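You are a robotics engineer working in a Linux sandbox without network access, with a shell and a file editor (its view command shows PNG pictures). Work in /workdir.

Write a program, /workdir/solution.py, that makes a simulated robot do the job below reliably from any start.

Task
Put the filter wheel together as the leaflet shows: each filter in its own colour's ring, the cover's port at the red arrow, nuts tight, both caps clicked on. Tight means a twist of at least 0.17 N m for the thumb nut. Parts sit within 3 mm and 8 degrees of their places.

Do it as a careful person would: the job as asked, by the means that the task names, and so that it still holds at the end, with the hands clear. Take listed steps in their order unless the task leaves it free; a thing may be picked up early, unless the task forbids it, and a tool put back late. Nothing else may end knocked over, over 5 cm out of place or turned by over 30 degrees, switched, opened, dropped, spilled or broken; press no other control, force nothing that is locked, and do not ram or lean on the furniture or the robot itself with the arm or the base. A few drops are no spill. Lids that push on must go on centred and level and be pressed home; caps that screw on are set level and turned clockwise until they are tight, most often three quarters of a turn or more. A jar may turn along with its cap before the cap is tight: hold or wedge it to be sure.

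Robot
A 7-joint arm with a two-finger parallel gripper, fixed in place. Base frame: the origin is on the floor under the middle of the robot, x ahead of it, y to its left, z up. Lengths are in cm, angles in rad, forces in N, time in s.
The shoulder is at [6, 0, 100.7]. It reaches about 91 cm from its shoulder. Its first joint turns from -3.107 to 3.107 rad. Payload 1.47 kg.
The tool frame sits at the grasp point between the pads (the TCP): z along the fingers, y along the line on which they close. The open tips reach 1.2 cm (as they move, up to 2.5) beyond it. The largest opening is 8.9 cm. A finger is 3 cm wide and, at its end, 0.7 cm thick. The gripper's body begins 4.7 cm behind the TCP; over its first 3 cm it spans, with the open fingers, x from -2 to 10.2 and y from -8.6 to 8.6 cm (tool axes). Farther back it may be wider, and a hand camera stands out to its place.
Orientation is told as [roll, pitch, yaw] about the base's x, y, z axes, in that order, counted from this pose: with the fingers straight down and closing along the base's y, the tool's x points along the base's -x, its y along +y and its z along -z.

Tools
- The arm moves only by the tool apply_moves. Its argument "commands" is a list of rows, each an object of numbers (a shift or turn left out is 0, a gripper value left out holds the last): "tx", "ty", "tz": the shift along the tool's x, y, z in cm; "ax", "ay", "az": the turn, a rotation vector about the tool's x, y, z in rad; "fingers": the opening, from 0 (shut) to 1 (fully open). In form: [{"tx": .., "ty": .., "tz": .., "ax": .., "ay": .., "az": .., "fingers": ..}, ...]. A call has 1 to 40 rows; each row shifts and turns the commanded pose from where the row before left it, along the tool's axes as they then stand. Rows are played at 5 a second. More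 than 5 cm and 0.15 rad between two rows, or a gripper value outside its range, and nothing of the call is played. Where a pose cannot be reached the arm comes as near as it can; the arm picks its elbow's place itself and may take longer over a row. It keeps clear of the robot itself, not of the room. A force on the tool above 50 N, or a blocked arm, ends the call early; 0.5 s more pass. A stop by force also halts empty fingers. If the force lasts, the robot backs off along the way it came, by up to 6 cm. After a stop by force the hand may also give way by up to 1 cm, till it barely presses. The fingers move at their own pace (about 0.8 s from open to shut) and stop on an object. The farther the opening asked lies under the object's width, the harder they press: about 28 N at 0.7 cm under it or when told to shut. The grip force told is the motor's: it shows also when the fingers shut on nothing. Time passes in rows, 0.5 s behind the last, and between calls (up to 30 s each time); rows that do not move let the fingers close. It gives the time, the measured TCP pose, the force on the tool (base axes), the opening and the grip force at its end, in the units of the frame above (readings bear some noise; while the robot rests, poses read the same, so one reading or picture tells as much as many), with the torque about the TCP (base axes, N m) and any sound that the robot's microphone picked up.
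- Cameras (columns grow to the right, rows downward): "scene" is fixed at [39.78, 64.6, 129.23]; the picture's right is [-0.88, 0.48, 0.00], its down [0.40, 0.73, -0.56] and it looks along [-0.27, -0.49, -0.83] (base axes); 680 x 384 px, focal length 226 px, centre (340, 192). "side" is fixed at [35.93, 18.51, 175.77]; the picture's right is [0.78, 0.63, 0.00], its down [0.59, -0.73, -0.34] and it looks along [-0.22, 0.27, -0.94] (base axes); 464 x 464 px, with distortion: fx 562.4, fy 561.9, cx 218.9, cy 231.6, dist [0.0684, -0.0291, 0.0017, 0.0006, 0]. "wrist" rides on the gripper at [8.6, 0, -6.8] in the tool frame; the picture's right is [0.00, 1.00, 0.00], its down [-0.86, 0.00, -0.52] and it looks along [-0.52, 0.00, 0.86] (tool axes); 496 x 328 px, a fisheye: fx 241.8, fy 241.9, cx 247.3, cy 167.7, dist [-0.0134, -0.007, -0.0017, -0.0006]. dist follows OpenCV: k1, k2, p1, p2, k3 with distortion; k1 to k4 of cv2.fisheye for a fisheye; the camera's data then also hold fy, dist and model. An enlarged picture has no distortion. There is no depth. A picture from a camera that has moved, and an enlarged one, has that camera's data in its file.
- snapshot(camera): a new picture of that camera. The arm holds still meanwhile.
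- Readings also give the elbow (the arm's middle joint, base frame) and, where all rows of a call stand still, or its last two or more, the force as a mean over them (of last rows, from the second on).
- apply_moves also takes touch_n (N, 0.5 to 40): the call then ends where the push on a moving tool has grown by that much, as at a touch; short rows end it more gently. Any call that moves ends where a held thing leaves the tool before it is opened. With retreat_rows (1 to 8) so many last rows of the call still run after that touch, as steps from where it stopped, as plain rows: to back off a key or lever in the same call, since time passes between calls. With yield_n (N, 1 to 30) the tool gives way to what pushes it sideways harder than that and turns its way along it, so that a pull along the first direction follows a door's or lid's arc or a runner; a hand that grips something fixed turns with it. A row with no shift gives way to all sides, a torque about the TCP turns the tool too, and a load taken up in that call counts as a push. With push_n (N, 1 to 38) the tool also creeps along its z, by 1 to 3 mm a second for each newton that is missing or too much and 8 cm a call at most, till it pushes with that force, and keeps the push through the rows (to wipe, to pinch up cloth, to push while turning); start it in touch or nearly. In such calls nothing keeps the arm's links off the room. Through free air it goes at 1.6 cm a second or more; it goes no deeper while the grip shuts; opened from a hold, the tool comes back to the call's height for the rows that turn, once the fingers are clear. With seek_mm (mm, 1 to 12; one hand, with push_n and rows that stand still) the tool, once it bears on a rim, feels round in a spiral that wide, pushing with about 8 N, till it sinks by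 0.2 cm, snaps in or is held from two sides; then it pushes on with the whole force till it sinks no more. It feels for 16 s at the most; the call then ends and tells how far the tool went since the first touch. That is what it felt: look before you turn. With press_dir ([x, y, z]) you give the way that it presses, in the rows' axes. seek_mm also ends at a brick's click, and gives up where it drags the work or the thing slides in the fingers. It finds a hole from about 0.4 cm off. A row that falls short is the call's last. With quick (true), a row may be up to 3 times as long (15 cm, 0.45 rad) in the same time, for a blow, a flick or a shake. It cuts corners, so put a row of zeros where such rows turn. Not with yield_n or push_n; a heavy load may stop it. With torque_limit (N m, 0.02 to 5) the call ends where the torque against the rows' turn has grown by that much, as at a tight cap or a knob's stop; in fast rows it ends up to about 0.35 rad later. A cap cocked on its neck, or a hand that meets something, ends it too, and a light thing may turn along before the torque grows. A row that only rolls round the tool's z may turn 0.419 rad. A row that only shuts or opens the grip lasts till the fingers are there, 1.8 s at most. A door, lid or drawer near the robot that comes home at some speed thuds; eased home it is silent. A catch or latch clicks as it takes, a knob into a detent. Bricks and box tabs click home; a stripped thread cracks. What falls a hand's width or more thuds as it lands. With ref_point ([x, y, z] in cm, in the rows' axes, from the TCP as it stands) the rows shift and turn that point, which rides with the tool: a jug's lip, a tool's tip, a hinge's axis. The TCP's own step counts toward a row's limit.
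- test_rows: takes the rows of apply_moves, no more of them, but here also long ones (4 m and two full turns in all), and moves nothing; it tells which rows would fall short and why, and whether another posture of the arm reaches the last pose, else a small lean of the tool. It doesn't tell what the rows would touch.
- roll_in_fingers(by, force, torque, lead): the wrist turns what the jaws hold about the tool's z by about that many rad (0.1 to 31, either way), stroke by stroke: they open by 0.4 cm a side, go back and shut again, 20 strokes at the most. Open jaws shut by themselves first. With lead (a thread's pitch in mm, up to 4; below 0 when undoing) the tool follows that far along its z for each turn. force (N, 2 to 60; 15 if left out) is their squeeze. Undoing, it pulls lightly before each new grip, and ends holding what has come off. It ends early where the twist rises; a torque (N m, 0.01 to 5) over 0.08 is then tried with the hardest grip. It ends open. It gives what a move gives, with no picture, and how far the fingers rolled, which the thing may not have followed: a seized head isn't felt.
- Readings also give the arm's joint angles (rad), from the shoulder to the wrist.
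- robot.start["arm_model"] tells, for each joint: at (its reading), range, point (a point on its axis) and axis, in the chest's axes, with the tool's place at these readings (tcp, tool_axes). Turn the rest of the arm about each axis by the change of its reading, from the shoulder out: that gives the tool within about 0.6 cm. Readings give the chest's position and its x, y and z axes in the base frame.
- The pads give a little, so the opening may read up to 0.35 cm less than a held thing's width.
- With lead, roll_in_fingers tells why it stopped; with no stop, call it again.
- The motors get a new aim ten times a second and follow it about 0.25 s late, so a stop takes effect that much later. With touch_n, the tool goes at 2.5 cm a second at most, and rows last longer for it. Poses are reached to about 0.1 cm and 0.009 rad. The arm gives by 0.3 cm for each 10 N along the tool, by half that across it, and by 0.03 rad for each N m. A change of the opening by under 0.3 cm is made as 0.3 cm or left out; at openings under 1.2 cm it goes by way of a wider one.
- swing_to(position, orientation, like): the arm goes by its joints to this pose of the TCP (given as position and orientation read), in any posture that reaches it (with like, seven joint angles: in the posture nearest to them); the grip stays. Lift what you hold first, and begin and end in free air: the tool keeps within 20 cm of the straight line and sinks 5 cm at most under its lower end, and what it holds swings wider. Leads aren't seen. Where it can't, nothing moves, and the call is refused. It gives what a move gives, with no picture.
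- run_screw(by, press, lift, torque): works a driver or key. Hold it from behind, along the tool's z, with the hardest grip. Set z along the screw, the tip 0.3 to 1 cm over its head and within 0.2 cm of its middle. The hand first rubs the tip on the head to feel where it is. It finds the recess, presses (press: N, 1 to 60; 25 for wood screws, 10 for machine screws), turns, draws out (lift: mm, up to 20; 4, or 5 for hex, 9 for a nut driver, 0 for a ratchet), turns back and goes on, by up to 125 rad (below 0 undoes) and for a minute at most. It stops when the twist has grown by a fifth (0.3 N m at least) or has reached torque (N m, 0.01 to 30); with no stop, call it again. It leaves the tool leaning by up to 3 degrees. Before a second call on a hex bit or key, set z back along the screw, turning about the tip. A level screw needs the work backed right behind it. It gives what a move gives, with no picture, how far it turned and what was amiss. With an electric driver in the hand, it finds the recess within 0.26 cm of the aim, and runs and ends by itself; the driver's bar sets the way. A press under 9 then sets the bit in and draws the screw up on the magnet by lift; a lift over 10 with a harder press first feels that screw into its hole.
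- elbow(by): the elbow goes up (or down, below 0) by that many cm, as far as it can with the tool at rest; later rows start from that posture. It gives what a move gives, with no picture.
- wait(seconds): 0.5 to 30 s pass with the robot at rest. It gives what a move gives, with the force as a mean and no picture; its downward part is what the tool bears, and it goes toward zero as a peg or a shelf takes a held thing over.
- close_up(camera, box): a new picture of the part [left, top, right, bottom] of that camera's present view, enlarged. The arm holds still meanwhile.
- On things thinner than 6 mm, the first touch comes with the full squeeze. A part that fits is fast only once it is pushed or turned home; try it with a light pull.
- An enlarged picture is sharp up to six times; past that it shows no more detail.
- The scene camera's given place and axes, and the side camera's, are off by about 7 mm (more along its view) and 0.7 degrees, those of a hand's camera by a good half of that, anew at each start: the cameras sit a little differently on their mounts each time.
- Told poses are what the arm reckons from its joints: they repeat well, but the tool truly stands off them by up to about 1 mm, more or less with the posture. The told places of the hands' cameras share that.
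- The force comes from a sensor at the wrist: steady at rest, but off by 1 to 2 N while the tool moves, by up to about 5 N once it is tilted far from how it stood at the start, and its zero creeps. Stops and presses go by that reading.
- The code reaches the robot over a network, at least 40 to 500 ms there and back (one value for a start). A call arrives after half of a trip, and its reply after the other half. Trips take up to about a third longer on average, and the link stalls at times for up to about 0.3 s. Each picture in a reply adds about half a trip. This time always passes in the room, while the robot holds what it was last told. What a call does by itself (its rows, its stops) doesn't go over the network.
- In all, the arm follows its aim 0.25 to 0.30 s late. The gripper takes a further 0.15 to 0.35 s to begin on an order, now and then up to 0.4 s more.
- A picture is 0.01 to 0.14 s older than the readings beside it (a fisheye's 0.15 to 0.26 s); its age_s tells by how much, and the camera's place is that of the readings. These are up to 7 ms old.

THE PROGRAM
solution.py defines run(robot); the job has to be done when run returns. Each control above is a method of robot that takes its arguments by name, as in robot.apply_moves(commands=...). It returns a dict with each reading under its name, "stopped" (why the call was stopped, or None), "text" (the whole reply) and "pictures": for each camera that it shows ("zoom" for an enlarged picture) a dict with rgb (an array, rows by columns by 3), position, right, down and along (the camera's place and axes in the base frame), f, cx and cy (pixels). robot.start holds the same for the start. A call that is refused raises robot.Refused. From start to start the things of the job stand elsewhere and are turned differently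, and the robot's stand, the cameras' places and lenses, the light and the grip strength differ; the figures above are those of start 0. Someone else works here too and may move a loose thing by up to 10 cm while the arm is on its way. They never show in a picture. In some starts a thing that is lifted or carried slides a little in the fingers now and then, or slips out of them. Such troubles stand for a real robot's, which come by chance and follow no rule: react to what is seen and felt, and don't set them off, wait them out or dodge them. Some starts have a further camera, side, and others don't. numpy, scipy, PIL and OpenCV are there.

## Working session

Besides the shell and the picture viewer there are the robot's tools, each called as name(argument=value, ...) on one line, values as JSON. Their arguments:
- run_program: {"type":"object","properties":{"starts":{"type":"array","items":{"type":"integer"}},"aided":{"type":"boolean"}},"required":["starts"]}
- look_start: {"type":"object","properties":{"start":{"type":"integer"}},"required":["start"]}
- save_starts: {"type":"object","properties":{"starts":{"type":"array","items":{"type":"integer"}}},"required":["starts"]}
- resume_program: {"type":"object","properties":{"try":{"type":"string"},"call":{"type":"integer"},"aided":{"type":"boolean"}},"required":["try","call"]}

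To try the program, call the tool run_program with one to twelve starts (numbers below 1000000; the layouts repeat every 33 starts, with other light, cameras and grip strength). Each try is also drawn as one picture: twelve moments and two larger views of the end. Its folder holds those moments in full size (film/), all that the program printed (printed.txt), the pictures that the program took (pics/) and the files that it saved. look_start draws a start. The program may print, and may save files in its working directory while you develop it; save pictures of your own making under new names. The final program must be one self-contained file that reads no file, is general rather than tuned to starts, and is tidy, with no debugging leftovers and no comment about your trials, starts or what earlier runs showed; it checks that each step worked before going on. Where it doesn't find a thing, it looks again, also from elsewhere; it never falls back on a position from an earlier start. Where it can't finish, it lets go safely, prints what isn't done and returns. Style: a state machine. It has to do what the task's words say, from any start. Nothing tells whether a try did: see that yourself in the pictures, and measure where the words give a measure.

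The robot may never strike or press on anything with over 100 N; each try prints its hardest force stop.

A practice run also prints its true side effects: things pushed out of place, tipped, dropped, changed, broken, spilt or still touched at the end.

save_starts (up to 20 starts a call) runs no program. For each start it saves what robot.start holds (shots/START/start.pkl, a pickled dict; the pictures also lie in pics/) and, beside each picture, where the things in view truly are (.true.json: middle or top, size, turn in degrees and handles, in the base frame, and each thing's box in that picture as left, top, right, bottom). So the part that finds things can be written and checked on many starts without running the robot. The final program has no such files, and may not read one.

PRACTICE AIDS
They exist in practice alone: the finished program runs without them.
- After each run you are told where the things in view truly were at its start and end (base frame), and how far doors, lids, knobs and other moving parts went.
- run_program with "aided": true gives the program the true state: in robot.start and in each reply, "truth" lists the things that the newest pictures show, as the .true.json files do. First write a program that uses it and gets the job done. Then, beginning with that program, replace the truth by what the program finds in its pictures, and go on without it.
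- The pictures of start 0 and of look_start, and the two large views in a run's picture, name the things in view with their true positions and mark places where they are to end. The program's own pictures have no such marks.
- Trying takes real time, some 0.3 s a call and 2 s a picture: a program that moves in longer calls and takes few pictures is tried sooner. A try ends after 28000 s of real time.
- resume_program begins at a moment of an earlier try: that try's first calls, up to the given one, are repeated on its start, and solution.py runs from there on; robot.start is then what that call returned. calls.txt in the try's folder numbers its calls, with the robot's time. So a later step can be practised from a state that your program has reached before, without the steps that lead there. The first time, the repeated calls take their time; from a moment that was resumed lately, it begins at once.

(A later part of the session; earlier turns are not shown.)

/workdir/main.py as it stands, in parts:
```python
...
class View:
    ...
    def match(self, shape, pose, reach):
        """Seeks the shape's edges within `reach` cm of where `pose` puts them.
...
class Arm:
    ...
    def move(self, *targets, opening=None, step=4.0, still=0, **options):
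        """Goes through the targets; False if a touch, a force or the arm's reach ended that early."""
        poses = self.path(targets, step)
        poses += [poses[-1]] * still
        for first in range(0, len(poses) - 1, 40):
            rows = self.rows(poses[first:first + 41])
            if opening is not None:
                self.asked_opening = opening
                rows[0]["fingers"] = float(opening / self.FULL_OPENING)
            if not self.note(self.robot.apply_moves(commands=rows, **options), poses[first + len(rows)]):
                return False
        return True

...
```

run_program(starts=[0,1,2,28], aided=true)

```text
start 0: the program ran to its end; ended at 597 s after 282 calls; force stops 0; side effects: none; picture: runs/018_start0/film.png
truly, at the start (base frame, cm): filter wheel base middle [13.7, 43.4, 78.6], turned 1.0 degrees; filter disc middle [-14.8, 36.6, 75.0], turned -89.0 degrees; camera filter middle [32.7, 42.2, 74.7], turned -4.0 degrees; camera filter middle [30.7, 33.2, 74.7], turned 74.0 degrees; camera filter middle [53.5, 38.9, 74.7], turned 174.0 degrees; camera filter middle [39.7, 43.4, 74.7], turned 20.0 degrees; camera filter middle [36.2, 35.7, 74.7], turned -112.0 degrees; camera filter middle [17.6, 30.5, 74.7], turned 109.0 degrees; wheel cover middle [-8.7, 54.6, 77.1], turned 1.0 degrees; shaft cap middle [31.6, 50.6, 74.6], turned -60.0 degrees; thumb nut middle [35.9, 49.5, 74.7], turned -7.0 degrees; thumb nut middle [42.8, 57.8, 74.7], turned 2.0 degrees; dust cap middle [28.3, 57.7, 74.6], turned -79.0 degrees
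truly, at the end (base frame, cm): filter wheel base middle [13.7, 43.4, 78.6], turned 1.0 degrees; filter disc middle [13.7, 43.4, 79.4], turned -1.0 degrees; camera filter middle [32.7, 42.2, 74.7], turned -4.0 degrees; camera filter middle [30.7, 33.2, 74.7], turned 74.0 degrees; camera filter middle [53.5, 38.9, 74.7], turned 174.0 degrees; camera filter middle [13.8, 48.0, 79.3], turned 20.0 degrees; camera filter middle [36.6, 36.1, 74.7], turned 156.0 degrees; camera filter middle [17.6, 30.5, 74.7], turned 109.0 degrees; wheel cover middle [-8.7, 54.6, 77.1], turned 1.0 degrees; shaft cap middle [13.7, 43.4, 81.0], turned -62.0 degrees; thumb nut middle [35.9, 49.5, 74.7], turned -7.0 degrees; thumb nut middle [42.8, 57.8, 74.7], turned 2.0 degrees; dust cap middle [28.3, 57.7, 74.6], turned -79.0 degrees
disc onto the shaft: the fingers did not close on the part
disc onto the shaft: the part is not where it was
filter 2: the part is not where it was
filter 2: the part does not go in
filter 2: the part does not go in
filter 2: the fingers met something on the way down
filter 2: the fingers met something on the way down
filter 2: the part is not where it was
filter 2: the part is not where it was
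filter 2: the part does not go in
Not done: filter 2, filter 3, filter 4, filter 5, filter 6, cover, thumb nut, thumb nut, dust cap

start 1: the program ran to its end; ended at 1144 s after 442 calls; force stops 0; side effects: none; picture: runs/018_start1/film.png
truly, at the start (base frame, cm): filter wheel base middle [18.0, 47.2, 78.6], turned 3.0 degrees; filter disc middle [-3.2, 35.2, 75.0], turned 7.0 degrees; camera filter middle [42.7, 38.4, 74.7], turned 102.0 degrees; camera filter middle [28.4, 34.7, 74.7], turned -61.0 degrees; camera filter middle [51.3, 34.3, 74.7], turned -152.0 degrees; camera filter middle [49.2, 40.1, 74.7], turned -169.0 degrees; camera filter middle [43.7, 27.9, 74.7], turned 88.0 degrees; camera filter middle [35.4, 40.7, 74.7], turned 139.0 degrees; wheel cover middle [-6.0, 59.6, 77.1], turned 7.0 degrees; shaft cap middle [37.5, 58.3, 74.6], turned 159.0 degrees; thumb nut middle [35.7, 46.9, 74.7], turned -15.0 degrees; thumb nut middle [47.3, 50.6, 74.7], turned -34.0 degrees; dust cap middle [21.5, 64.4, 74.6], turned 46.0 degrees
truly, at the end (base frame, cm): filter wheel base middle [17.9, 47.3, 78.6], turned 3.0 degrees; filter disc middle [17.9, 47.2, 79.4], turned 3.0 degrees; camera filter middle [18.1, 42.8, 79.3], turned -150.0 degrees; camera filter middle [21.8, 45.2, 79.3], turned -29.0 degrees; camera filter middle [21.6, 49.7, 79.3], turned -109.0 degrees; camera filter middle [17.7, 51.7, 79.3], turned -153.0 degrees; camera filter middle [13.9, 49.3, 79.3], turned 71.0 degrees; camera filter middle [14.1, 44.8, 79.3], turned 152.0 degrees; wheel cover middle [17.8, 47.3, 81.1], turned 3.0 degrees; shaft cap middle [17.9, 47.3, 81.0], turned 162.0 degrees; thumb nut middle [26.4, 47.7, 83.1], turned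 172.0 degrees; thumb nut middle [9.4, 46.9, 83.1], turned -5.0 degrees; dust cap middle [18.0, 42.8, 83.8], turned 49.0 degrees; leaflet middle [16.9, 81.2, 87.3], turned -2.0 degrees
filter 2: the part does not go in
filter 2: the part does not go in
filter 2: the seat is not where it was
filter 2: the part does not sit right
filter 4: the part has slipped out of the fingers
filter 5: the part is not where it was
filter 6: the part is not where it was
thumb nut: the part has slipped out of the fingers
The filter wheel is put together.

start 2: the program ran to its end; ended at 286 s after 215 calls; force stops 0; side effects: none; picture: runs/018_start2/film.png
truly, at the start (base frame, cm): filter wheel base middle [16.5, 49.8, 78.6], turned -89.0 degrees; filter disc middle [-2.4, 33.5, 75.0], turned 58.0 degrees; camera filter middle [32.9, 49.2, 74.7], turned -39.0 degrees; camera filter middle [17.6, 34.9, 74.7], turned 132.0 degrees; camera filter middle [55.7, 36.8, 74.7], turned 178.0 degrees; camera filter middle [54.2, 53.6, 74.7], turned 152.0 degrees; camera filter middle [31.6, 29.5, 74.7], turned -123.0 degrees; camera filter middle [37.2, 38.9, 74.7], turned -74.0 degrees; wheel cover middle [-5.4, 61.6, 77.1], turned 1.0 degrees; shaft cap middle [29.5, 39.5, 74.6], turned -9.0 degrees; thumb nut middle [43.5, 58.3, 74.7], turned 28.0 degrees; thumb nut middle [41.4, 51.9, 74.7], turned -130.0 degrees; dust cap middle [34.9, 57.2, 74.6], turned 98.0 degrees; leaflet middle [29.6, 75.1, 87.3], turned 4.0 degrees
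truly, at the end (base frame, cm): filter wheel base middle [16.5, 49.8, 78.6], turned -89.0 degrees; filter disc middle [16.5, 49.9, 79.4], turned -89.0 degrees; camera filter middle [32.9, 49.2, 74.7], turned -39.0 degrees; camera filter middle [17.6, 34.9, 74.7], turned 132.0 degrees; camera filter middle [55.7, 36.8, 74.7], turned 178.0 degrees; camera filter middle [54.2, 53.6, 74.7], turned 152.0 degrees; camera filter middle [31.6, 29.5, 74.7], turned -123.0 degrees; camera filter middle [37.2, 38.9, 74.7], turned -74.0 degrees; wheel cover middle [-5.4, 61.6, 77.1], turned 1.0 degrees; shaft cap middle [16.5, 49.8, 81.0], turned -8.0 degrees; thumb nut middle [43.5, 58.3, 74.7], turned 28.0 degrees; thumb nut middle [41.4, 51.9, 74.7], turned -130.0 degrees; dust cap middle [34.9, 57.2, 74.6], turned 98.0 degrees; leaflet middle [29.6, 75.1, 87.3], turned 4.0 degrees
filter 1: no way to reach both the part and its seat
filter 1: no way to reach both the part and its seat
filter 1: no way to reach both the part and its seat
filter 1: no way to reach both the part and its seat
filter 1: no way to reach both the part and its seat
filter 1: no way to reach both the part and its seat
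filter 1: no way to reach both the part and its seat
filter 1: no way to reach both the part and its seat
Not done: filter 1, filter 2, filter 3, filter 4, filter 5, filter 6, cover, thumb nut, thumb nut, dust cap

start 28: the program ran to its end; ended at 1311 s after 611 calls; force stops 0; side effects: none; picture: runs/018_start28/film.png
truly, at the start (base frame, cm): filter wheel base middle [13.3, 46.7, 78.6], turned 3.0 degrees; filter disc middle [-14.4, 33.4, 75.0], turned 156.0 degrees; camera filter middle [36.6, 31.9, 74.7], turned 31.0 degrees; camera filter middle [17.7, 34.4, 74.7], turned 88.0 degrees; camera filter middle [34.5, 48.4, 74.7], turned 11.0 degrees; camera filter middle [44.1, 54.4, 74.7], turned -156.0 degrees; camera filter middle [28.1, 32.9, 74.7], turned -2.0 degrees; camera filter middle [18.4, 28.1, 74.7], turned 80.0 degrees; wheel cover middle [-13.6, 55.2, 77.1], turned 13.0 degrees; shaft cap middle [29.6, 41.6, 74.6], turned -9.0 degrees; thumb nut middle [32.5, 54.2, 74.7], turned -79.0 degrees; thumb nut middle [28.2, 45.5, 74.7], turned 1.0 degrees; dust cap middle [24.8, 61.2, 74.6], turned -159.0 degrees
truly, at the end (base frame, cm): filter wheel base middle [14.9, 46.9, 78.6], turned 4.0 degrees; filter disc middle [14.9, 46.9, 79.4], turned 2.0 degrees; camera filter middle [15.1, 42.4, 79.3], turned 37.0 degrees; camera filter middle [18.9, 44.8, 79.3], turned 152.0 degrees; camera filter middle [18.8, 49.3, 79.3], turned 32.0 degrees; camera filter middle [14.7, 51.4, 79.3], turned -153.0 degrees; camera filter middle [10.9, 49.0, 79.3], turned 11.0 degrees; camera filter middle [11.1, 44.4, 79.3], turned 84.0 degrees; wheel cover middle [14.9, 47.0, 81.1], turned 4.0 degrees; shaft cap middle [14.9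, 46.9, 81.0], turned -3.0 degrees; thumb nut middle [32.5, 54.2, 74.7], turned -79.0 degrees; thumb nut middle [23.4, 47.5, 83.1], turned 175.0 degrees; dust cap middle [24.8, 61.2, 74.6], turned -159.0 degrees
cover: the fingers did not close on the part
cover: the part is not where it was
thumb nut: the part does not sit right
thumb nut: the part has slipped out of the fingers
thumb nut: the part is not to be found
thumb nut: the part is not to be found
thumb nut: the part is not to be found
thumb nut: the part is not to be found
thumb nut: the part is not to be found
thumb nut: the part is not to be found
Not done: thumb nut, thumb nut, dust cap
```

View /workdir/runs/018_start1/film.png

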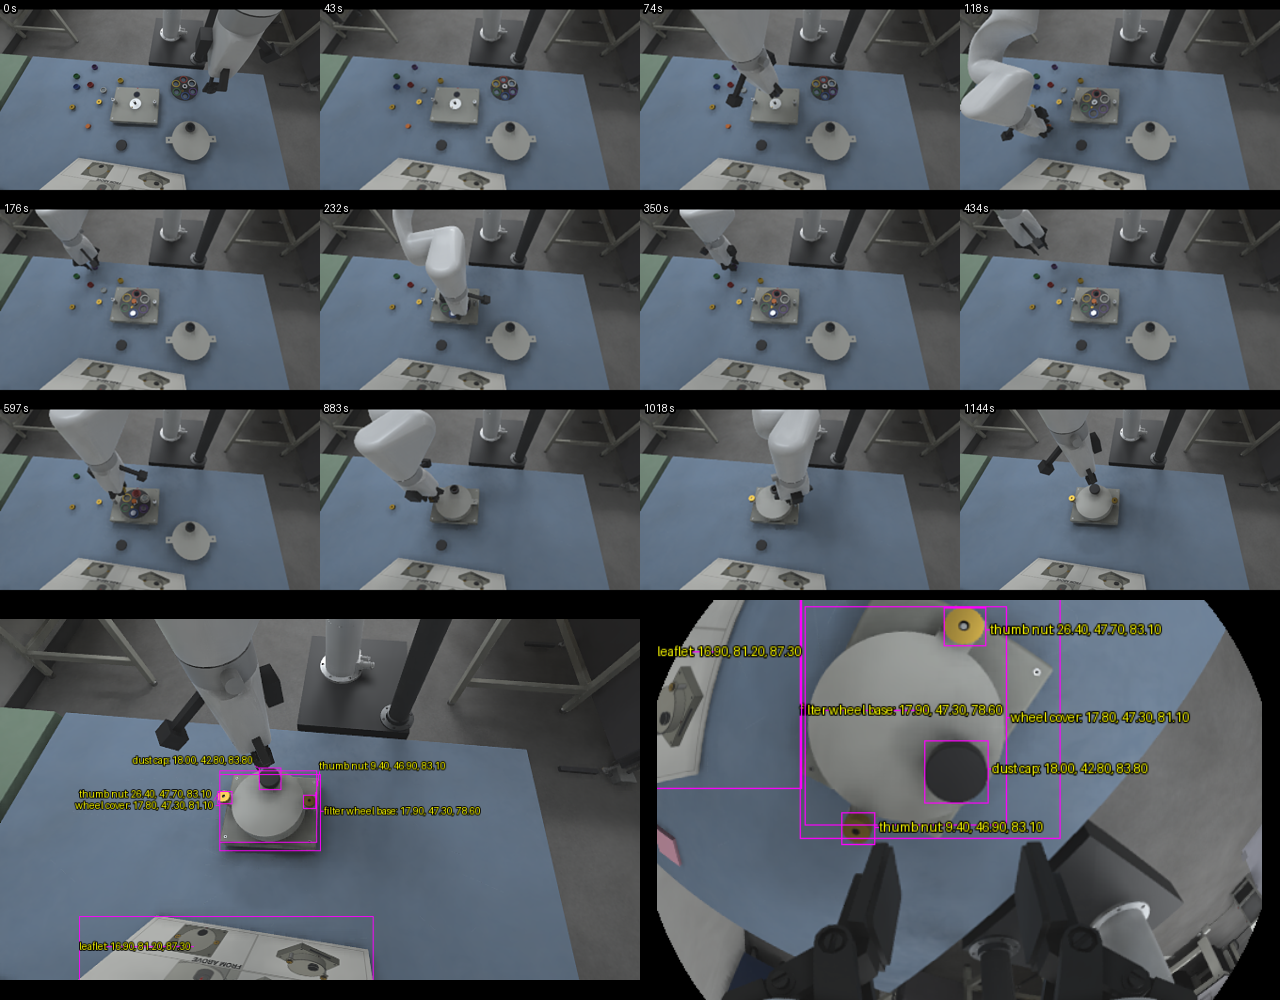

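```bash
cd /workdir; tail -1 runs/018_start*/trace.txt; cat > w/tr.py <<'EOF'
import sys,re
# usage: tr.py run from to [maxlen] [-j]
run,a,b=sys.argv[1],int(sys.argv[2]),int(sys.argv[3]); n=0
for l in open(f'/workdir/runs/{run}/trace.txt'):
    m=re.match(r'  #(\d+)',l)
    if m: n=int(m.group(1))
    if a<=n<=b:
        l=l.rstrip()
        if '-j' not in sys.argv: l=re.sub(r' j=\[[^\]]*\]','',l)
        if 'test_rows {}  (' in l: continue
        l=re.sub(r' \(\d+s\)$','',l).replace('apply_moves','mv').replace("'",'').replace(', ',',').replace('  ',' ')
        l=re.sub(r'o=\[-?0.00?\d?,-?0.00?\d?,','o=[',l); l=re.sub(r'\{box:.*?\}','',l)
        print(l[:230])
EOF
python3 w/tr.py 018_start0 0 150
```

```text
== SURVEY @0 [] real 0s (calls 0s)
 #1 mv[20] t=5.0 p=[45.39,23.8,106.71] o=[-2.602] F=[-0.2,0.1,0.0] w=8.88/0.0 
 #2 swing_to[0] t=8.3 p=[45.36,23.78,106.69] o=[-2.595] F=[0.0,0.1,0.2] w=8.88/0.0 
 #3 mv[4] t=10.6 p=[45.39,23.76,106.68] o=[-2.597] F=[-0.02,0.17,-0.11] w=4.4/0.1 
 #4 close_up  
   calibrate_on_fingers shape s=0.98 n=111 p=[ 45.37 24.01 107.46] yaw=31.2 tilt=3.139
 #6 mv[20] t=16.4 p=[52.4,23.1,108.07] o=[-0.005,0.543,-1.033] F=[0.03,0.24,0.1] w=4.4/0.0 
 #7 snapshot {} 
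 #9 mv[11] t=21.4 p=[57.78,-3.17,108.15] o=[0.002,0.548,-1.548] F=[-0.17,-0.09,-0.01] w=4.4/0.0 
 #10 snapshot {} 
 #12 mv[18] t=28.1 p=[34.7,43.27,108.08] o=[0.0,0.54,-0.503] F=[-0.08,0.7,-0.02] w=4.4/0.0 
 #13 snapshot {} 
 #15 mv[11] t=33.6 p=[9.22,51.72,108.12] o=[-0.003,0.542,0.016] F=[0.12,0.49,0.11] w=4.4/0.1 
 #16 snapshot {} 
   find_height DISC s=0.66 n=587 p=[-14.84 36.72 74.59] yaw=30.0 tilt=0.000
 #17 close_up  
   find_height DISC s=0.94 n=587 p=[-14.98 36.64 74.18] yaw=30.2 tilt=0.000
   find_large BASE s=0.96 n=207 p=[13.56 43.14 73.72] yaw=1.3 tilt=0.000
 #18 close_up  
   find_large BASE s=0.82 n=209 p=[13.57 43.26 73.99] yaw=1.0 tilt=0.000
   find_large COVER s=0.87 n=345 p=[-8.74 54.46 74.23] yaw=0.8 tilt=0.000
 #19 close_up  
   find_large COVER s=0.88 n=345 p=[-8.69 54.56 74.16] yaw=0.7 tilt=0.000
 #20 close_up  
   identify FILTER s=0.32 n=124 p=[27.26 57.16 74.22] yaw=-0.0 tilt=0.000
   identify SHAFT_CAP s=0.30 n=84 p=[27.09 57.12 74.19] yaw=-0.0 tilt=0.000
   identify NUT s=0.16 n=124 p=[27.08 57.16 74.2 ] yaw=-0.0 tilt=0.000
   identify DUST_CAP s=0.38 n=84 p=[27.65 57.19 74.2 ] yaw=-0.0 tilt=0.000
 #21 close_up  
   identify FILTER s=0.27 n=124 p=[-6.34 71.36 74.18] yaw=0.0 tilt=0.000
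   identify SHAFT_CAP s=0.52 n=84 p=[-6.04 71.33 74.19] yaw=0.0 tilt=0.000
   identify NUT s=0.35 n=124 p=[-6.04 70.92 74.21] yaw=0.0 tilt=0.000
   identify DUST_CAP s=0.35 n=84 p=[-6.21 71.43 74.23] yaw=-0.0 tilt=0.000
 #22 close_up  
   identify FILTER s=0.33 n=124 p=[16.66 72.  74.17] yaw=0.0 tilt=0.000
   identify SHAFT_CAP s=0.56 n=84 p=[16.99 72.09 74.24] yaw=0.0 tilt=0.000
   identify NUT s=0.31 n=124 p=[17.13 72.02 74.11] yaw=-0.0 tilt=0.000
   identify DUST_CAP s=0.25 n=84 p=[17.  72.07 74.19] yaw=-0.0 tilt=0.000
 #23 close_up  
   identify FILTER s=0.42 n=125 p=[30.75 50.29 74.2 ] yaw=-0.0 tilt=0.000
   identify SHAFT_CAP s=0.48 n=85 p=[30.75 50.38 74.16] yaw=-0.0 tilt=0.000
   identify NUT s=0.32 n=125 p=[30.72 50.59 74.17] yaw=-0.0 tilt=0.000
   identify DUST_CAP s=0.37 n=84 p=[30.72 50.8 74.19] yaw=-0.0 tilt=0.000
 #24 close_up  
   identify FILTER s=0.54 n=125 p=[35.68 49.22 74.23] yaw=-0.0 tilt=0.000
   identify SHAFT_CAP s=0.39 n=85 p=[35.04 49.16 74.23] yaw=-0.0 tilt=0.000
   identify NUT s=0.98 n=125 p=[35.74 49.22 74.09] yaw=-0.0 tilt=0.000
   identify DUST_CAP s=0.25 n=85 p=[35.4 48.83 74.23] yaw=-0.0 tilt=0.000
 #25 close_up  
   identify FILTER s=0.90 n=124 p=[17.39 30.31 74.07] yaw=0.0 tilt=0.000
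   identify SHAFT_CAP s=0.59 n=85 p=[17.62 30.14 74.22] yaw=0.0 tilt=0.000
   identify NUT s=0.55 n=125 p=[17.38 30.31 74.02] yaw=-0.0 tilt=0.000
   identify DUST_CAP s=0.45 n=84 p=[17.38 30.45 74.22] yaw=0.0 tilt=0.000
 #26 close_up  
   identify FILTER s=0.43 n=125 p=[12.33 81.09 74.23] yaw=0.0 tilt=0.000
   identify SHAFT_CAP s=0.44 n=85 p=[11.6 81.31 74.2 ] yaw=-0.0 tilt=0.000
   identify NUT s=0.33 n=125 p=[11.92 81.41 74.21] yaw=-0.0 tilt=0.000
   identify DUST_CAP s=0.38 n=85 p=[12.04 80.78 74.21] yaw=-0.0 tilt=0.000
 #27 close_up  
   identify FILTER s=0.32 n=125 p=[-2.39 81.07 74.23] yaw=-0.0 tilt=0.000
   identify SHAFT_CAP s=0.49 n=86 p=[-1.99 81.03 74.16] yaw=-0.0 tilt=0.000
   identify NUT s=0.38 n=126 p=[-2.41 81.18 74.17] yaw=0.0 tilt=0.000
   identify DUST_CAP s=0.37 n=84 p=[-1.72 81.13 74.24] yaw=-0.0 tilt=0.000
 #28 close_up  
   identify FILTER s=0.42 n=125 p=[-16.29 79.4  74.18] yaw=0.0 tilt=0.000
   identify SHAFT_CAP s=0.56 n=85 p=[-16.55 79.06 74.22] yaw=-0.0 tilt=0.000
   identify NUT s=0.42 n=125 p=[-16.83 79.34 74.17] yaw=-0.0 tilt=0.000
   identify DUST_CAP s=0.31 n=85 p=[-16.64 79.01 74.18] yaw=0.0 tilt=0.000
 #29 close_up  
   identify FILTER s=0.23 n=124 p=[-9.42 72.39 74.17] yaw=0.0 tilt=0.000
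   identify SHAFT_CAP s=0.29 n=85 p=[-9.29 72.42 74.18] yaw=0.0 tilt=0.000
   identify NUT s=0.34 n=125 p=[-9.29 72.44 74.18] yaw=0.0 tilt=0.000
   identify DUST_CAP s=0.26 n=84 p=[-8.74 72.44 74.21] yaw=0.0 tilt=0.000
 #30 close_up  
   identify FILTER s=0.36 n=124 p=[ 0.27 70.6 74.18] yaw=-0.0 tilt=0.000
   identify SHAFT_CAP s=0.40 n=84 p=[ 0.2 71.06 74.23] yaw=-0.0 tilt=0.000
   identify NUT s=0.40 n=124 p=[ 0.38 71.12 74.25] yaw=0.0 tilt=0.000
   identify DUST_CAP s=0.25 n=84 p=[ 0.54 71.14 74.19] yaw=-0.0 tilt=0.000
   find_leaflet LEAFLET s=0.62 n=100 p=[ 4.82 77.84 73.99] yaw=11.6 tilt=0.000
 #32 mv[11] t=52.3 p=[34.73,43.27,108.06] o=[0.004,0.548,-0.499] F=[0.29,0.32,-0.01] w=4.4/0.1 
 #33 snapshot {} 
 #34 close_up  
   identify FILTER s=0.80 n=121 p=[36.12 35.64 74.01] yaw=-0.0 tilt=0.000
   identify SHAFT_CAP s=0.54 n=81 p=[35.93 35.71 74.25] yaw=-0.0 tilt=0.000
   identify NUT s=0.45 n=121 p=[36.09 35.64 73.95] yaw=-0.0 tilt=0.000
   identify DUST_CAP s=0.40 n=80 p=[36.23 35.66 74.2 ] yaw=0.0 tilt=0.000
 #35 close_up  
   identify FILTER s=0.24 n=121 p=[27.66 57.31 74.21] yaw=0.0 tilt=0.000
   identify SHAFT_CAP s=0.16 n=82 p=[28.32 57.71 74.18] yaw=0.0 tilt=0.000
   identify NUT s=0.12 n=122 p=[28.15 57.52 74.18] yaw=-0.0 tilt=0.000
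   identify DUST_CAP s=0.95 n=80 p=[28.32 57.64 74.24] yaw=0.0 tilt=0.000
 #36 close_up  
   identify FILTER s=1.00 n=88 p=[32.61 42.13 74.06] yaw=-0.0 tilt=0.000
   identify SHAFT_CAP s=0.62 n=48 p=[32.45 41.89 74.24] yaw=-0.0 tilt=0.000
   identify NUT s=0.60 n=88 p=[32.58 42.14 74.05] yaw=0.0 tilt=0.000
   identify DUST_CAP s=0.50 n=48 p=[32.35 42.5 74.21] yaw=0.0 tilt=0.000
 #37 close_up  
   identify FILTER s=0.98 n=103 p=[39.59 43.33 73.97] yaw=0.0 tilt=0.000
   identify SHAFT_CAP s=0.62 n=63 p=[39.13 43.34 74.23] yaw=0.0 tilt=0.000
   identify NUT s=0.57 n=103 p=[39.57 43.33 74.08] yaw=0.0 tilt=0.000
   identify DUST_CAP s=0.48 n=61 p=[39.7 43.37 74.26] yaw=0.0 tilt=0.000
 #38 close_up  
   identify FILTER s=0.66 n=88 p=[31.36 50.37 74.15] yaw=0.0 tilt=0.000
   identify SHAFT_CAP s=0.87 n=55 p=[31.49 50.53 74.19] yaw=0.0 tilt=0.000
   identify NUT s=0.32 n=92 p=[31.35 50.35 74.2 ] yaw=-0.0 tilt=0.000
   identify DUST_CAP s=0.42 n=48 p=[31.69 50.36 74.19] yaw=-0.0 tilt=0.000
 #39 close_up  
   identify FILTER s=0.94 n=124 p=[53.35 38.73 74.1 ] yaw=0.0 tilt=0.000
   identify SHAFT_CAP s=0.56 n=84 p=[53.58 38.65 74.22] yaw=0.0 tilt=0.000
   identify NUT s=0.57 n=124 p=[53.39 38.72 73.96] yaw=-0.0 tilt=0.000
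   identify DUST_CAP s=0.45 n=84 p=[53.26 38.3 74.19] yaw=-0.0 tilt=0.000
 #40 close_up  
   identify FILTER s=0.49 n=123 p=[42.32 57.68 74.25] yaw=0.0 tilt=0.000
   identify SHAFT_CAP s=0.31 n=83 p=[42.92 57.67 74.21] yaw=0.0 tilt=0.000
   identify NUT s=0.98 n=123 p=[42.74 57.75 74.04] yaw=0.0 tilt=0.000
   identify DUST_CAP s=0.36 n=83 p=[42.37 57.72 74.19] yaw=0.0 tilt=0.000
 #41 close_up  
   identify FILTER s=0.98 n=90 p=[30.56 33.18 74.16] yaw=-0.0 tilt=0.000
   identify SHAFT_CAP s=0.57 n=82 p=[30.44 33.3 74.32] yaw=0.0 tilt=0.000
   identify NUT s=0.64 n=103 p=[30.55 33.19 74.08] yaw=-0.0 tilt=0.000
   identify DUST_CAP s=0.50 n=58 p=[30.57 33.11 74.18] yaw=-0.0 tilt=0.000
 #43 mv[11] t=63.3 p=[52.48,23.13,108.09] o=[-0.004,0.543,-1.026] F=[0.15,0.07,-0.04] w=4.4/0.1 
 #44 snapshot {} 
 #45 close_up  
   identify FILTER s=0.96 n=124 p=[30.58 33.39 74.09] yaw=0.0 tilt=0.000
   identify SHAFT_CAP s=0.50 n=84 p=[30.24 33.48 74.16] yaw=0.0 tilt=0.000
   identify NUT s=0.52 n=124 p=[30.46 33.43 74.23] yaw=-0.0 tilt=0.000
   identify DUST_CAP s=0.33 n=83 p=[30.58 33.78 74.22] yaw=0.0 tilt=0.000
== READ_DISC @45 [] real 143s (calls 110s)
 #47 mv[26] t=71.0 p=[-14.91,36.64,88.4] o=[-0.403] F=[-0.23,-0.09,-0.37] w=4.4/0.0 
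 #48 close_up  
   confirm DISC s=0.85 n=587 p=[-14.84 36.66 74.05] yaw=30.2 tilt=0.000
 #49 mv[17] t=75.5 p=[-14.82,36.69,88.43] o=[-2.098] F=[0.06,0.01,-0.16] w=4.4/0.0 
 #50 close_up  
 #51 mv[17] t=79.9 p=[-14.8,36.71,88.41] o=[-0.401] F=[-0.08,-0.08,-0.36] w=4.4/0.0 
 #52 close_up  
 #53 mv[17] t=84.3 p=[-14.82,36.66,88.45] o=[1.3] F=[-0.02,-0.02,-0.33] w=4.4/0.0 
 #54 close_up  
   calibrate_on_part DISC s=0.94 n=587 p=[-14.76 36.7  74.08] yaw=30.2 tilt=0.005
   calibrate_on_part DISC s=0.89 n=587 p=[-14.88 36.66 74.08] yaw=30.2 tilt=0.006
   calibrate_on_part DISC s=0.95 n=587 p=[-14.82 36.55 74.08] yaw=30.2 tilt=0.003
   calibrate_on_part DISC s=0.94 n=587 p=[-14.8  36.63 74.08] yaw=30.2 tilt=0.001
   calibrate_on_part DISC s=0.89 n=587 p=[-14.8  36.63 74.08] yaw=30.2 tilt=0.002
   calibrate_on_part DISC s=0.95 n=587 p=[-14.79 36.63 74.08] yaw=30.2 tilt=0.001
   calibrate_on_part DISC s=0.94 n=587 p=[-14.8  36.63 74.08] yaw=30.2 tilt=0.001
   calibrate_on_part DISC s=0.89 n=587 p=[-14.8  36.63 74.08] yaw=30.2 tilt=0.001
   calibrate_on_part DISC s=0.95 n=587 p=[-14.79 36.63 74.08] yaw=30.2 tilt=0.001
   calibrate_on_part DISC s=0.94 n=587 p=[-14.8  36.63 74.08] yaw=30.2 tilt=0.001
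   calibrate_on_part DISC s=0.88 n=587 p=[-14.8  36.63 74.08] yaw=30.2 tilt=0.001
   calibrate_on_part DISC s=0.95 n=587 p=[-14.79 36.63 74.08] yaw=30.2 tilt=0.001
   calibrate_on_part DISC s=0.92 n=1761 p=[-14.8  36.63 74.08] yaw=30.2 tilt=0.001
== READ_BASE @54 [] real 173s (calls 137s)
 #56 mv[16] t=90.4 p=[13.62,43.23,93.01] o=[-0.316] F=[-0.04,-0.06,-0.12] w=4.4/0.0 
 #57 close_up  
   confirm BASE s=0.92 n=422 p=[13.71 43.4 74.01] yaw=0.9 tilt=0.000
 #58 close_up  
 #59 close_up  
 #61 mv[16] t=95.3 p=[13.71,43.39,93.03] o=[-1.916] F=[-0.19,-0.09,-0.3] w=4.4/0.0 
 #62 close_up  
   confirm BASE s=0.91 n=441 p=[13.69 43.42 74.02] yaw=0.9 tilt=0.000
 #63 close_up  
 #64 close_up  
== NEXT_STEP @64 [disc onto the shaft] real 198s (calls 161s)
== APPROACH @64 [disc onto the shaft] real 198s (calls 161s)
 #66 mv[12] t=99.9 p=[-14.76,36.62,88.4] o=[-1.569] F=[-0.4,-0.22,-0.36] w=3.6/0.1 
 #67 close_up  
   confirm DISC s=0.97 n=587 p=[-14.78 36.62 74.09] yaw=-29.8 tilt=0.000
== GRASP @67 [disc onto the shaft] real 204s (calls 166s)
 #68 mv[21] {touch_n: 5.0} t=105.4 p=[-14.77,36.64,78.4] o=[-1.569] F=[-0.1,-0.1,-0.2] w=3.6/0.0 
 #69 mv[7] {touch_n: 5.0} t=107.5 p=[-14.72,36.64,77.35] o=[-1.569] F=[-0.09,-0.03,-0.3] w=3.6/0.0 
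 #70 mv[2] t=109.1 p=[-14.72,36.64,77.35] o=[-1.569] F=[-0.11,-0.08,-0.32] w=1.4/0.0 
!! TROUBLE the fingers did not close on the part
== RECOVER @70 [disc onto the shaft] real 217s (calls 179s)
 #71 mv[2] t=110.7 p=[-14.71,36.64,77.35] o=[-1.569] F=[-0.12,-0.11,-0.3] w=3.6/0.1 
 #72 mv[9] t=113.2 p=[-14.66,36.62,88.27] o=[-1.569] F=[0.04,-0.34,-0.19] w=3.6/0.1 
== APPROACH @72 [disc onto the shaft] real 221s (calls 183s)
 #74 mv[5] t=115.4 p=[-14.81,36.57,88.29] o=[-1.569] F=[-0.1,-0.13,-0.42] w=3.6/0.0 
 #75 close_up  
   confirm DISC s=0.10 n=587 p=[-14.75 36.67 74.13] yaw=-29.2 tilt=0.000
   confirm DISC s=0.13 n=587 p=[-15.27 37.  74.02] yaw=-29.9 tilt=0.000
!! TROUBLE the part is not where it was
== RECOVER @75 [disc onto the shaft] real 226s (calls 186s)
 #76 mv[4] t=118.3 p=[-14.77,36.58,88.37] o=[-1.569] F=[0.18,-0.2,-0.53] w=3.6/0.0 
== APPROACH @76 [disc onto the shaft] real 229s (calls 189s)
== SEARCH @76 [disc onto the shaft] real 229s (calls 189s)
 #78 mv[13] t=122.1 p=[-14.73,36.58,100.06] o=[-0.403] F=[-0.03,-0.42,-0.32] w=3.6/0.1 
 #79 snapshot {} 
   find_large DISC s=0.91 n=471 p=[-23.73 40.65 73.95] yaw=30.4 tilt=0.000
 #80 close_up  
   find_large DISC s=0.94 n=526 p=[-23.66 40.69 74.03] yaw=30.4 tilt=0.000
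 #82 mv[8] t=125.1 p=[-23.7,40.6,88.32] o=[-0.401] F=[-0.42,0.27,-0.64] w=3.6/0.1 
 #83 close_up  
   confirm DISC s=0.88 n=587 p=[-23.69 40.6  74.05] yaw=30.4 tilt=0.000
 #84 close_up  
== APPROACH @84 [disc onto the shaft] real 244s (calls 203s)
 #86 mv[13] t=129.5 p=[-23.69,40.56,88.41] o=[-1.564] F=[-0.13,-0.13,-0.32] w=3.6/0.2 
 #87 close_up  
   confirm DISC s=0.99 n=587 p=[-23.68 40.61 74.07] yaw=-29.6 tilt=0.000
== GRASP @87 [disc onto the shaft] real 250s (calls 208s)
 #88 mv[21] {touch_n: 5.0} t=134.6 p=[-23.69,40.61,78.39] o=[-1.564] F=[0.1,-0.2,-0.2] w=3.6/0.0 
 #89 mv[7] {touch_n: 5.0} t=136.7 p=[-23.73,40.57,77.38] o=[-1.564] F=[-0.13,-0.18,-0.17] w=3.6/0.2 
 #90 mv[2] t=138.3 p=[-23.73,40.58,77.39] o=[-1.564] F=[0.03,-0.18,-0.01] w=2.28/23.6 
== CARRY @90 [disc onto the shaft] real 259s (calls 217s) hold=[0.03 0.  3.32] [-0.  -0.  -1.05]
 #91 mv[2] t=139.3 p=[-23.73,40.58,78.91] o=[-1.564] F=[0.1,-0.1,-2.2] w=2.28/23.7 
 #92 mv[18] t=143.7 p=[13.71,43.41,89.15] o=[-0.009] F=[0.31,-0.29,-2.23] w=2.28/23.3 
== ALIGN @92 [disc onto the shaft] real 269s (calls 227s) hold=[0.03 0.  3.32] [-0.  -0.  -1.05]
 #93 close_up  
   measure_hold DISC s=0.92 n=413 p=[13.68 43.4 85.84] yaw=59.4 tilt=0.002
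   measure_seat BASE s=0.99 n=94 p=[13.69 43.41 74.01] yaw=0.9 tilt=0.000
 #94 mv[12] {touch_n: 5.0} t=147.0 p=[13.62,43.4,85.57] o=[0.0] F=[0.15,-0.18,-2.12] w=2.28/24.0 
 #95 close_up  
   measure_hold DISC s=0.93 n=413 p=[13.59 43.39 82.25] yaw=59.9 tilt=0.002
   measure_seat BASE s=0.90 n=135 p=[13.68 43.4 74.04] yaw=0.9 tilt=0.000
 #96 mv[6] {touch_n: 5.0} t=149.1 p=[13.65,43.43,84.86] o=[0.0] F=[0.01,-0.3,-1.97] w=2.28/23.8 
== INSERT @96 [disc onto the shaft] real 282s (calls 240s) hold=[ 0.02 -0.  3.32] [-0.  -0.  -1.05]
 #97 mv[24] {touch_n: 8.0} t=154.5 p=[13.67,43.38,81.87] o=[-0.002] F=[0.2,-0.2,-2.0] w=2.28/24.2 [stopped in row 24: the force on the tool changed by as much as was asked; the commanded pose now lies on the r]
== RELEASE @97 [disc onto the shaft] real 291s (calls 249s) hold=[ 0.02 -0.  3.32] [-0.  -0.  -1.05]
 #98 mv[2] t=155.9 p=[13.67,43.41,81.89] o=[-0.001] F=[0.1,-0.31,-0.38] w=3.04/0.8 
== CHECK @98 [disc onto the shaft] real 294s (calls 251s)
 #99 mv[7] t=158.0 p=[13.67,43.42,84.89] o=[-0.001] F=[0.08,-0.35,-0.23] w=3.04/0.0 
 #100 close_up  
   find_on_seat DISC s=0.97 n=474 p=[13.66 43.35 78.45] yaw=59.8 tilt=0.002
== NEXT_STEP @100 [shaft cap] real 300s (calls 256s)
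== APPROACH @100 [shaft cap] real 300s (calls 256s)
 #102 mv[12] t=163.1 p=[31.53,50.52,88.3] o=[-1.046] F=[0.23,-0.01,-0.22] w=3.04/0.1 
 #103 close_up  
   confirm SHAFT_CAP s=0.96 n=83 p=[31.58 50.57 74.1 ] yaw=0.0 tilt=0.000
== GRASP @103 [shaft cap] real 306s (calls 262s)
 #104 mv[23] {touch_n: 5.0} t=168.5 p=[31.57,50.53,77.72] o=[-1.046] F=[-0.1,-0.1,0.0] w=3.04/0.0 
 #105 mv[7] {touch_n: 5.0} t=170.6 p=[31.56,50.53,76.74] o=[-1.046] F=[-0.04,0.06,-0.2] w=3.04/0.1 
 #106 mv[2] t=172.4 p=[31.56,50.52,76.74] o=[-1.046] F=[-0.07,0.1,-0.19] w=1.96/27.6 
== CARRY @106 [shaft cap] real 317s (calls 273s) hold=[0.03 0.  2.64] [ 0.  -0.  -1.05]
 #107 mv[2] t=173.4 p=[31.55,50.54,78.29] o=[-1.046] F=[0.0,-0.1,-0.5] w=1.96/27.7 
 #108 mv[12] t=176.5 p=[13.66,43.36,88.53] o=[-1.045] F=[-0.35,-0.14,-0.16] w=1.96/27.2 
== ALIGN @108 [shaft cap] real 325s (calls 280s) hold=[0.03 0.  2.64] [ 0.  -0.  -1.05]
 #109 close_up  
   measure_hold SHAFT_CAP s=0.31 n=55 p=[13.62 43.38 85.92] yaw=-0.0 tilt=0.005
   measure_hold SHAFT_CAP s=0.91 n=54 p=[13.63 43.39 86.12] yaw=-0.0 tilt=0.006
   measure_seat DISC s=0.93 n=308 p=[13.66 43.38 78.49] yaw=59.7 tilt=0.000
 #110 mv[12] {touch_n: 5.0} t=180.4 p=[13.67,43.38,84.83] o=[-1.045] F=[0.03,-0.02,-0.34] w=1.96/27.5 
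 #111 close_up  
   measure_hold SHAFT_CAP s=0.83 n=54 p=[13.64 43.42 82.43] yaw=-0.0 tilt=0.006
   measure_seat DISC s=0.97 n=129 p=[13.7 43.4 78.47] yaw=59.7 tilt=0.000
 #112 mv[6] {touch_n: 5.0} t=182.5 p=[13.67,43.37,84.05] o=[-1.045] F=[0.03,0.06,-0.27] w=1.96/27.4 
== INSERT @112 [shaft cap] real 340s (calls 295s) hold=[0.06 0.  2.4 ] [ 0.  -0.  -1.05]
 #113 mv[9] {touch_n: 5.0} t=185.0 p=[13.73,43.4,83.06] o=[-1.045] F=[0.0,-0.1,0.3] w=1.96/27.6 [stopped in row 9: the force on the tool changed by as much as was asked; the commanded pose now lies on the ro]
== PRESS @113 [shaft cap] real 345s (calls 299s) hold=[0.06 0.  2.4 ] [ 0.  -0.  -1.05]
 #114 mv[9] {touch_n: 15} t=186.8 p=[13.7,43.37,82.94] o=[-1.045] F=[0.2,0.3,0.4] w=1.96/27.7 [heard: snap,stopped in row 6: the force on the tool changed by as much as was asked; the commanded pose now lies on the ro]
 #115 mv[2] t=188.2 p=[13.7,43.38,82.94] o=[-1.054] F=[0.01,0.15,-0.36] w=2.68/0.1 
== CHECK @115 [shaft cap] real 351s (calls 305s)
 #116 mv[7] t=190.2 p=[13.69,43.37,86.0] o=[-1.063] F=[-0.15,-0.13,-0.38] w=2.68/0.1 
 #117 close_up  
   find_on_seat SHAFT_CAP s=0.80 n=84 p=[13.67 43.41 80.57] yaw=59.7 tilt=0.002
== NEXT_STEP @117 [filter 1] real 355s (calls 310s)
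== APPROACH @117 [filter 1] real 355s (calls 310s)
 #119 mv[13] t=194.8 p=[39.61,43.19,88.31] o=[-2.269] F=[0.28,-0.01,-0.4] w=4.0/0.1 
 #120 mv[4] t=196.3 p=[39.57,43.34,88.43] o=[-2.269] F=[0.0,-0.03,-0.45] w=4.0/0.2 
 #121 close_up  
   confirm FILTER s=0.96 n=122 p=[39.69 43.39 74.12] yaw=0.0 tilt=0.000
== GRASP @121 [filter 1] real 365s (calls 319s)
 #122 mv[22] {touch_n: 5.0} t=201.7 p=[39.7,43.42,78.15] o=[-2.269] F=[-0.1,-0.2,-0.2] w=4.0/0.0 
 #123 mv[7] {touch_n: 5.0} t=203.7 p=[39.66,43.42,77.13] o=[-2.269] F=[0.06,-0.06,-0.36] w=4.0/0.0 
 #124 mv[2] t=205.4 p=[39.67,43.42,77.13] o=[-2.278] F=[-0.03,-0.08,-0.28] w=2.76/24.8 
== CARRY @124 [filter 1] real 379s (calls 332s) hold=[-0.03 -0.  3.01] [ 0.01 0.  -2.28]
 #125 mv[2] t=206.4 p=[39.69,43.42,78.64] o=[-2.278] F=[0.1,0.0,-0.5] w=2.76/24.2 
 #126 mv[14] t=209.8 p=[13.72,48.01,88.91] o=[0.003,0.011,-2.272] F=[-0.17,-0.14,-0.55] w=2.76/23.9 
== ALIGN @126 [filter 1] real 388s (calls 342s) hold=[-0.03 -0.  3.01] [ 0.01 0.  -2.28]
 #127 close_up  
   measure_hold FILTER s=0.98 n=98 p=[13.67 47.96 85.85] yaw=0.4 tilt=0.006
   measure_seat DISC s=0.96 n=271 p=[13.63 43.37 78.46] yaw=59.8 tilt=0.000
 #128 mv[16] {touch_n: 5.0} t=213.9 p=[13.76,48.05,83.27] o=[0.013,0.012,-2.281] F=[0.13,-0.03,-0.45] w=2.76/24.2 
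 #129 close_up  
   measure_hold FILTER s=0.94 n=98 p=[13.73 47.98 80.21] yaw=-0.1 tilt=0.004
   measure_seat DISC s=0.96 n=71 p=[13.64 43.36 78.47] yaw=59.7 tilt=0.000
 #130 mv[6] {touch_n: 5.0} t=216.0 p=[13.76,48.07,82.59] o=[0.013,0.012,-2.281] F=[0.21,-0.01,-0.44] w=2.76/24.2 
== INSERT @130 [filter 1] real 405s (calls 358s) hold=[-0.11 -0.01 3.06] [ 0.02 0.  -2.28]
 #131 mv[7] {touch_n: 5.0} t=217.6 p=[13.82,48.12,82.19] o=[0.011,0.012,-2.281] F=[-0.1,-0.4,0.9] w=2.76/23.7 [stopped in row 5: the force on the tool changed by as much as was asked; the commanded pose now lies on the ro]
 #132 mv[6] t=219.4 p=[13.76,48.06,83.22] o=[0.013,0.012,-2.281] F=[0.05,0.0,-0.35] w=2.76/24.3 
== ALIGN @132 [filter 1] real 413s (calls 366s) hold=[-0.11 -0.01 3.06] [ 0.02 0.  -2.28]
 #133 close_up  
   measure_hold FILTER s=0.97 n=98 p=[13.73 47.99 80.16] yaw=-0.1 tilt=0.005
   measure_seat DISC s=0.93 n=74 p=[13.63 43.38 78.47] yaw=59.6 tilt=0.000
 #134 mv[5] {touch_n: 5.0} t=221.3 p=[13.64,47.88,83.25] o=[-2.272] F=[0.07,0.29,-0.41] w=2.76/24.1 
 #135 close_up  
   measure_hold FILTER s=0.93 n=99 p=[13.58 47.81 80.17] yaw=0.3 tilt=0.005
   measure_seat DISC s=0.96 n=78 p=[13.62 43.38 78.48] yaw=59.6 tilt=0.000
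 #136 mv[6] {touch_n: 5.0} t=223.4 p=[13.68,47.87,82.65] o=[-2.272] F=[0.01,0.15,-0.36] w=2.76/24.3 
== INSERT @136 [filter 1] real 424s (calls 377s) hold=[-0.12 -0.01 3.07] [ 0.01 0.  -2.28]
 #137 mv[7] {touch_n: 5.0} t=225.9 p=[13.72,47.94,81.73] o=[-2.272] F=[-0.2,-0.2,0.5] w=2.76/24.3 [stopped in row 7: the force on the tool changed by as much as was asked; the commanded pose now lies on the ro]
== RELEASE @137 [filter 1] real 430s (calls 382s) hold=[-0.12 -0.01 3.07] [ 0.01 0.  -2.28]
 #138 mv[2] t=227.4 p=[13.68,47.95,81.76] o=[-2.272] F=[-0.57,0.33,0.34] w=3.44/0.0 
== CHECK @138 [filter 1] real 433s (calls 386s)
 #139 mv[7] t=229.5 p=[13.61,47.9,84.74] o=[-2.272] F=[-0.02,0.02,-0.34] w=3.44/0.1 
 #140 close_up  
   find_on_seat FILTER s=0.93 n=98 p=[13.71 47.91 78.72] yaw=59.6 tilt=0.002
== NEXT_STEP @140 [filter 2] real 439s (calls 392s)
== APPROACH @140 [filter 2] real 439s (calls 392s)
 #142 mv[18] t=234.7 p=[36.14,35.68,88.35] o=[-0.349] F=[0.04,-0.02,-0.32] w=3.96/0.0 
 #143 close_up  
   confirm FILTER s=0.65 n=122 p=[36.53 35.58 73.09] yaw=0.0 tilt=0.000
   confirm FILTER s=0.65 n=122 p=[36.53 35.58 73.09] yaw=0.0 tilt=0.000
!! TROUBLE the part is not where it was
== RECOVER @143 [filter 2] real 448s (calls 399s)
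 #144 mv[4] t=237.2 p=[36.15,35.68,88.35] o=[-0.349] F=[-0.16,0.13,-0.4] w=3.96/0.1 
== APPROACH @144 [filter 2] real 450s (calls 401s)
== SEARCH @144 [filter 2] real 450s (calls 401s)
 #146 mv[14] t=241.2 p=[36.13,35.69,100.09] o=[-1.679] F=[-0.06,-0.01,-0.38] w=3.96/0.1 
 #147 snapshot {} 
 #148 close_up  
   identify FILTER s=0.88 n=120 p=[36.22 35.69 74.08] yaw=-0.0 tilt=0.000
   identify SHAFT_CAP s=0.76 n=82 p=[36.13 35.79 74.22] yaw=-0.0 tilt=0.000
   identify NUT s=0.64 n=121 p=[36.21 35.62 73.82] yaw=-0.0 tilt=0.000
   identify DUST_CAP s=0.49 n=79 p=[36.18 35.46 74.12] yaw=-0.0 tilt=0.000
== APPROACH @148 [filter 2] real 462s (calls 410s)
 #150 mv[14] t=247.1 p=[36.21,35.74,88.35] o=[-0.346] F=[0.12,0.31,-0.6] w=3.96/0.0 tail: option used in invalid context -- 1
```

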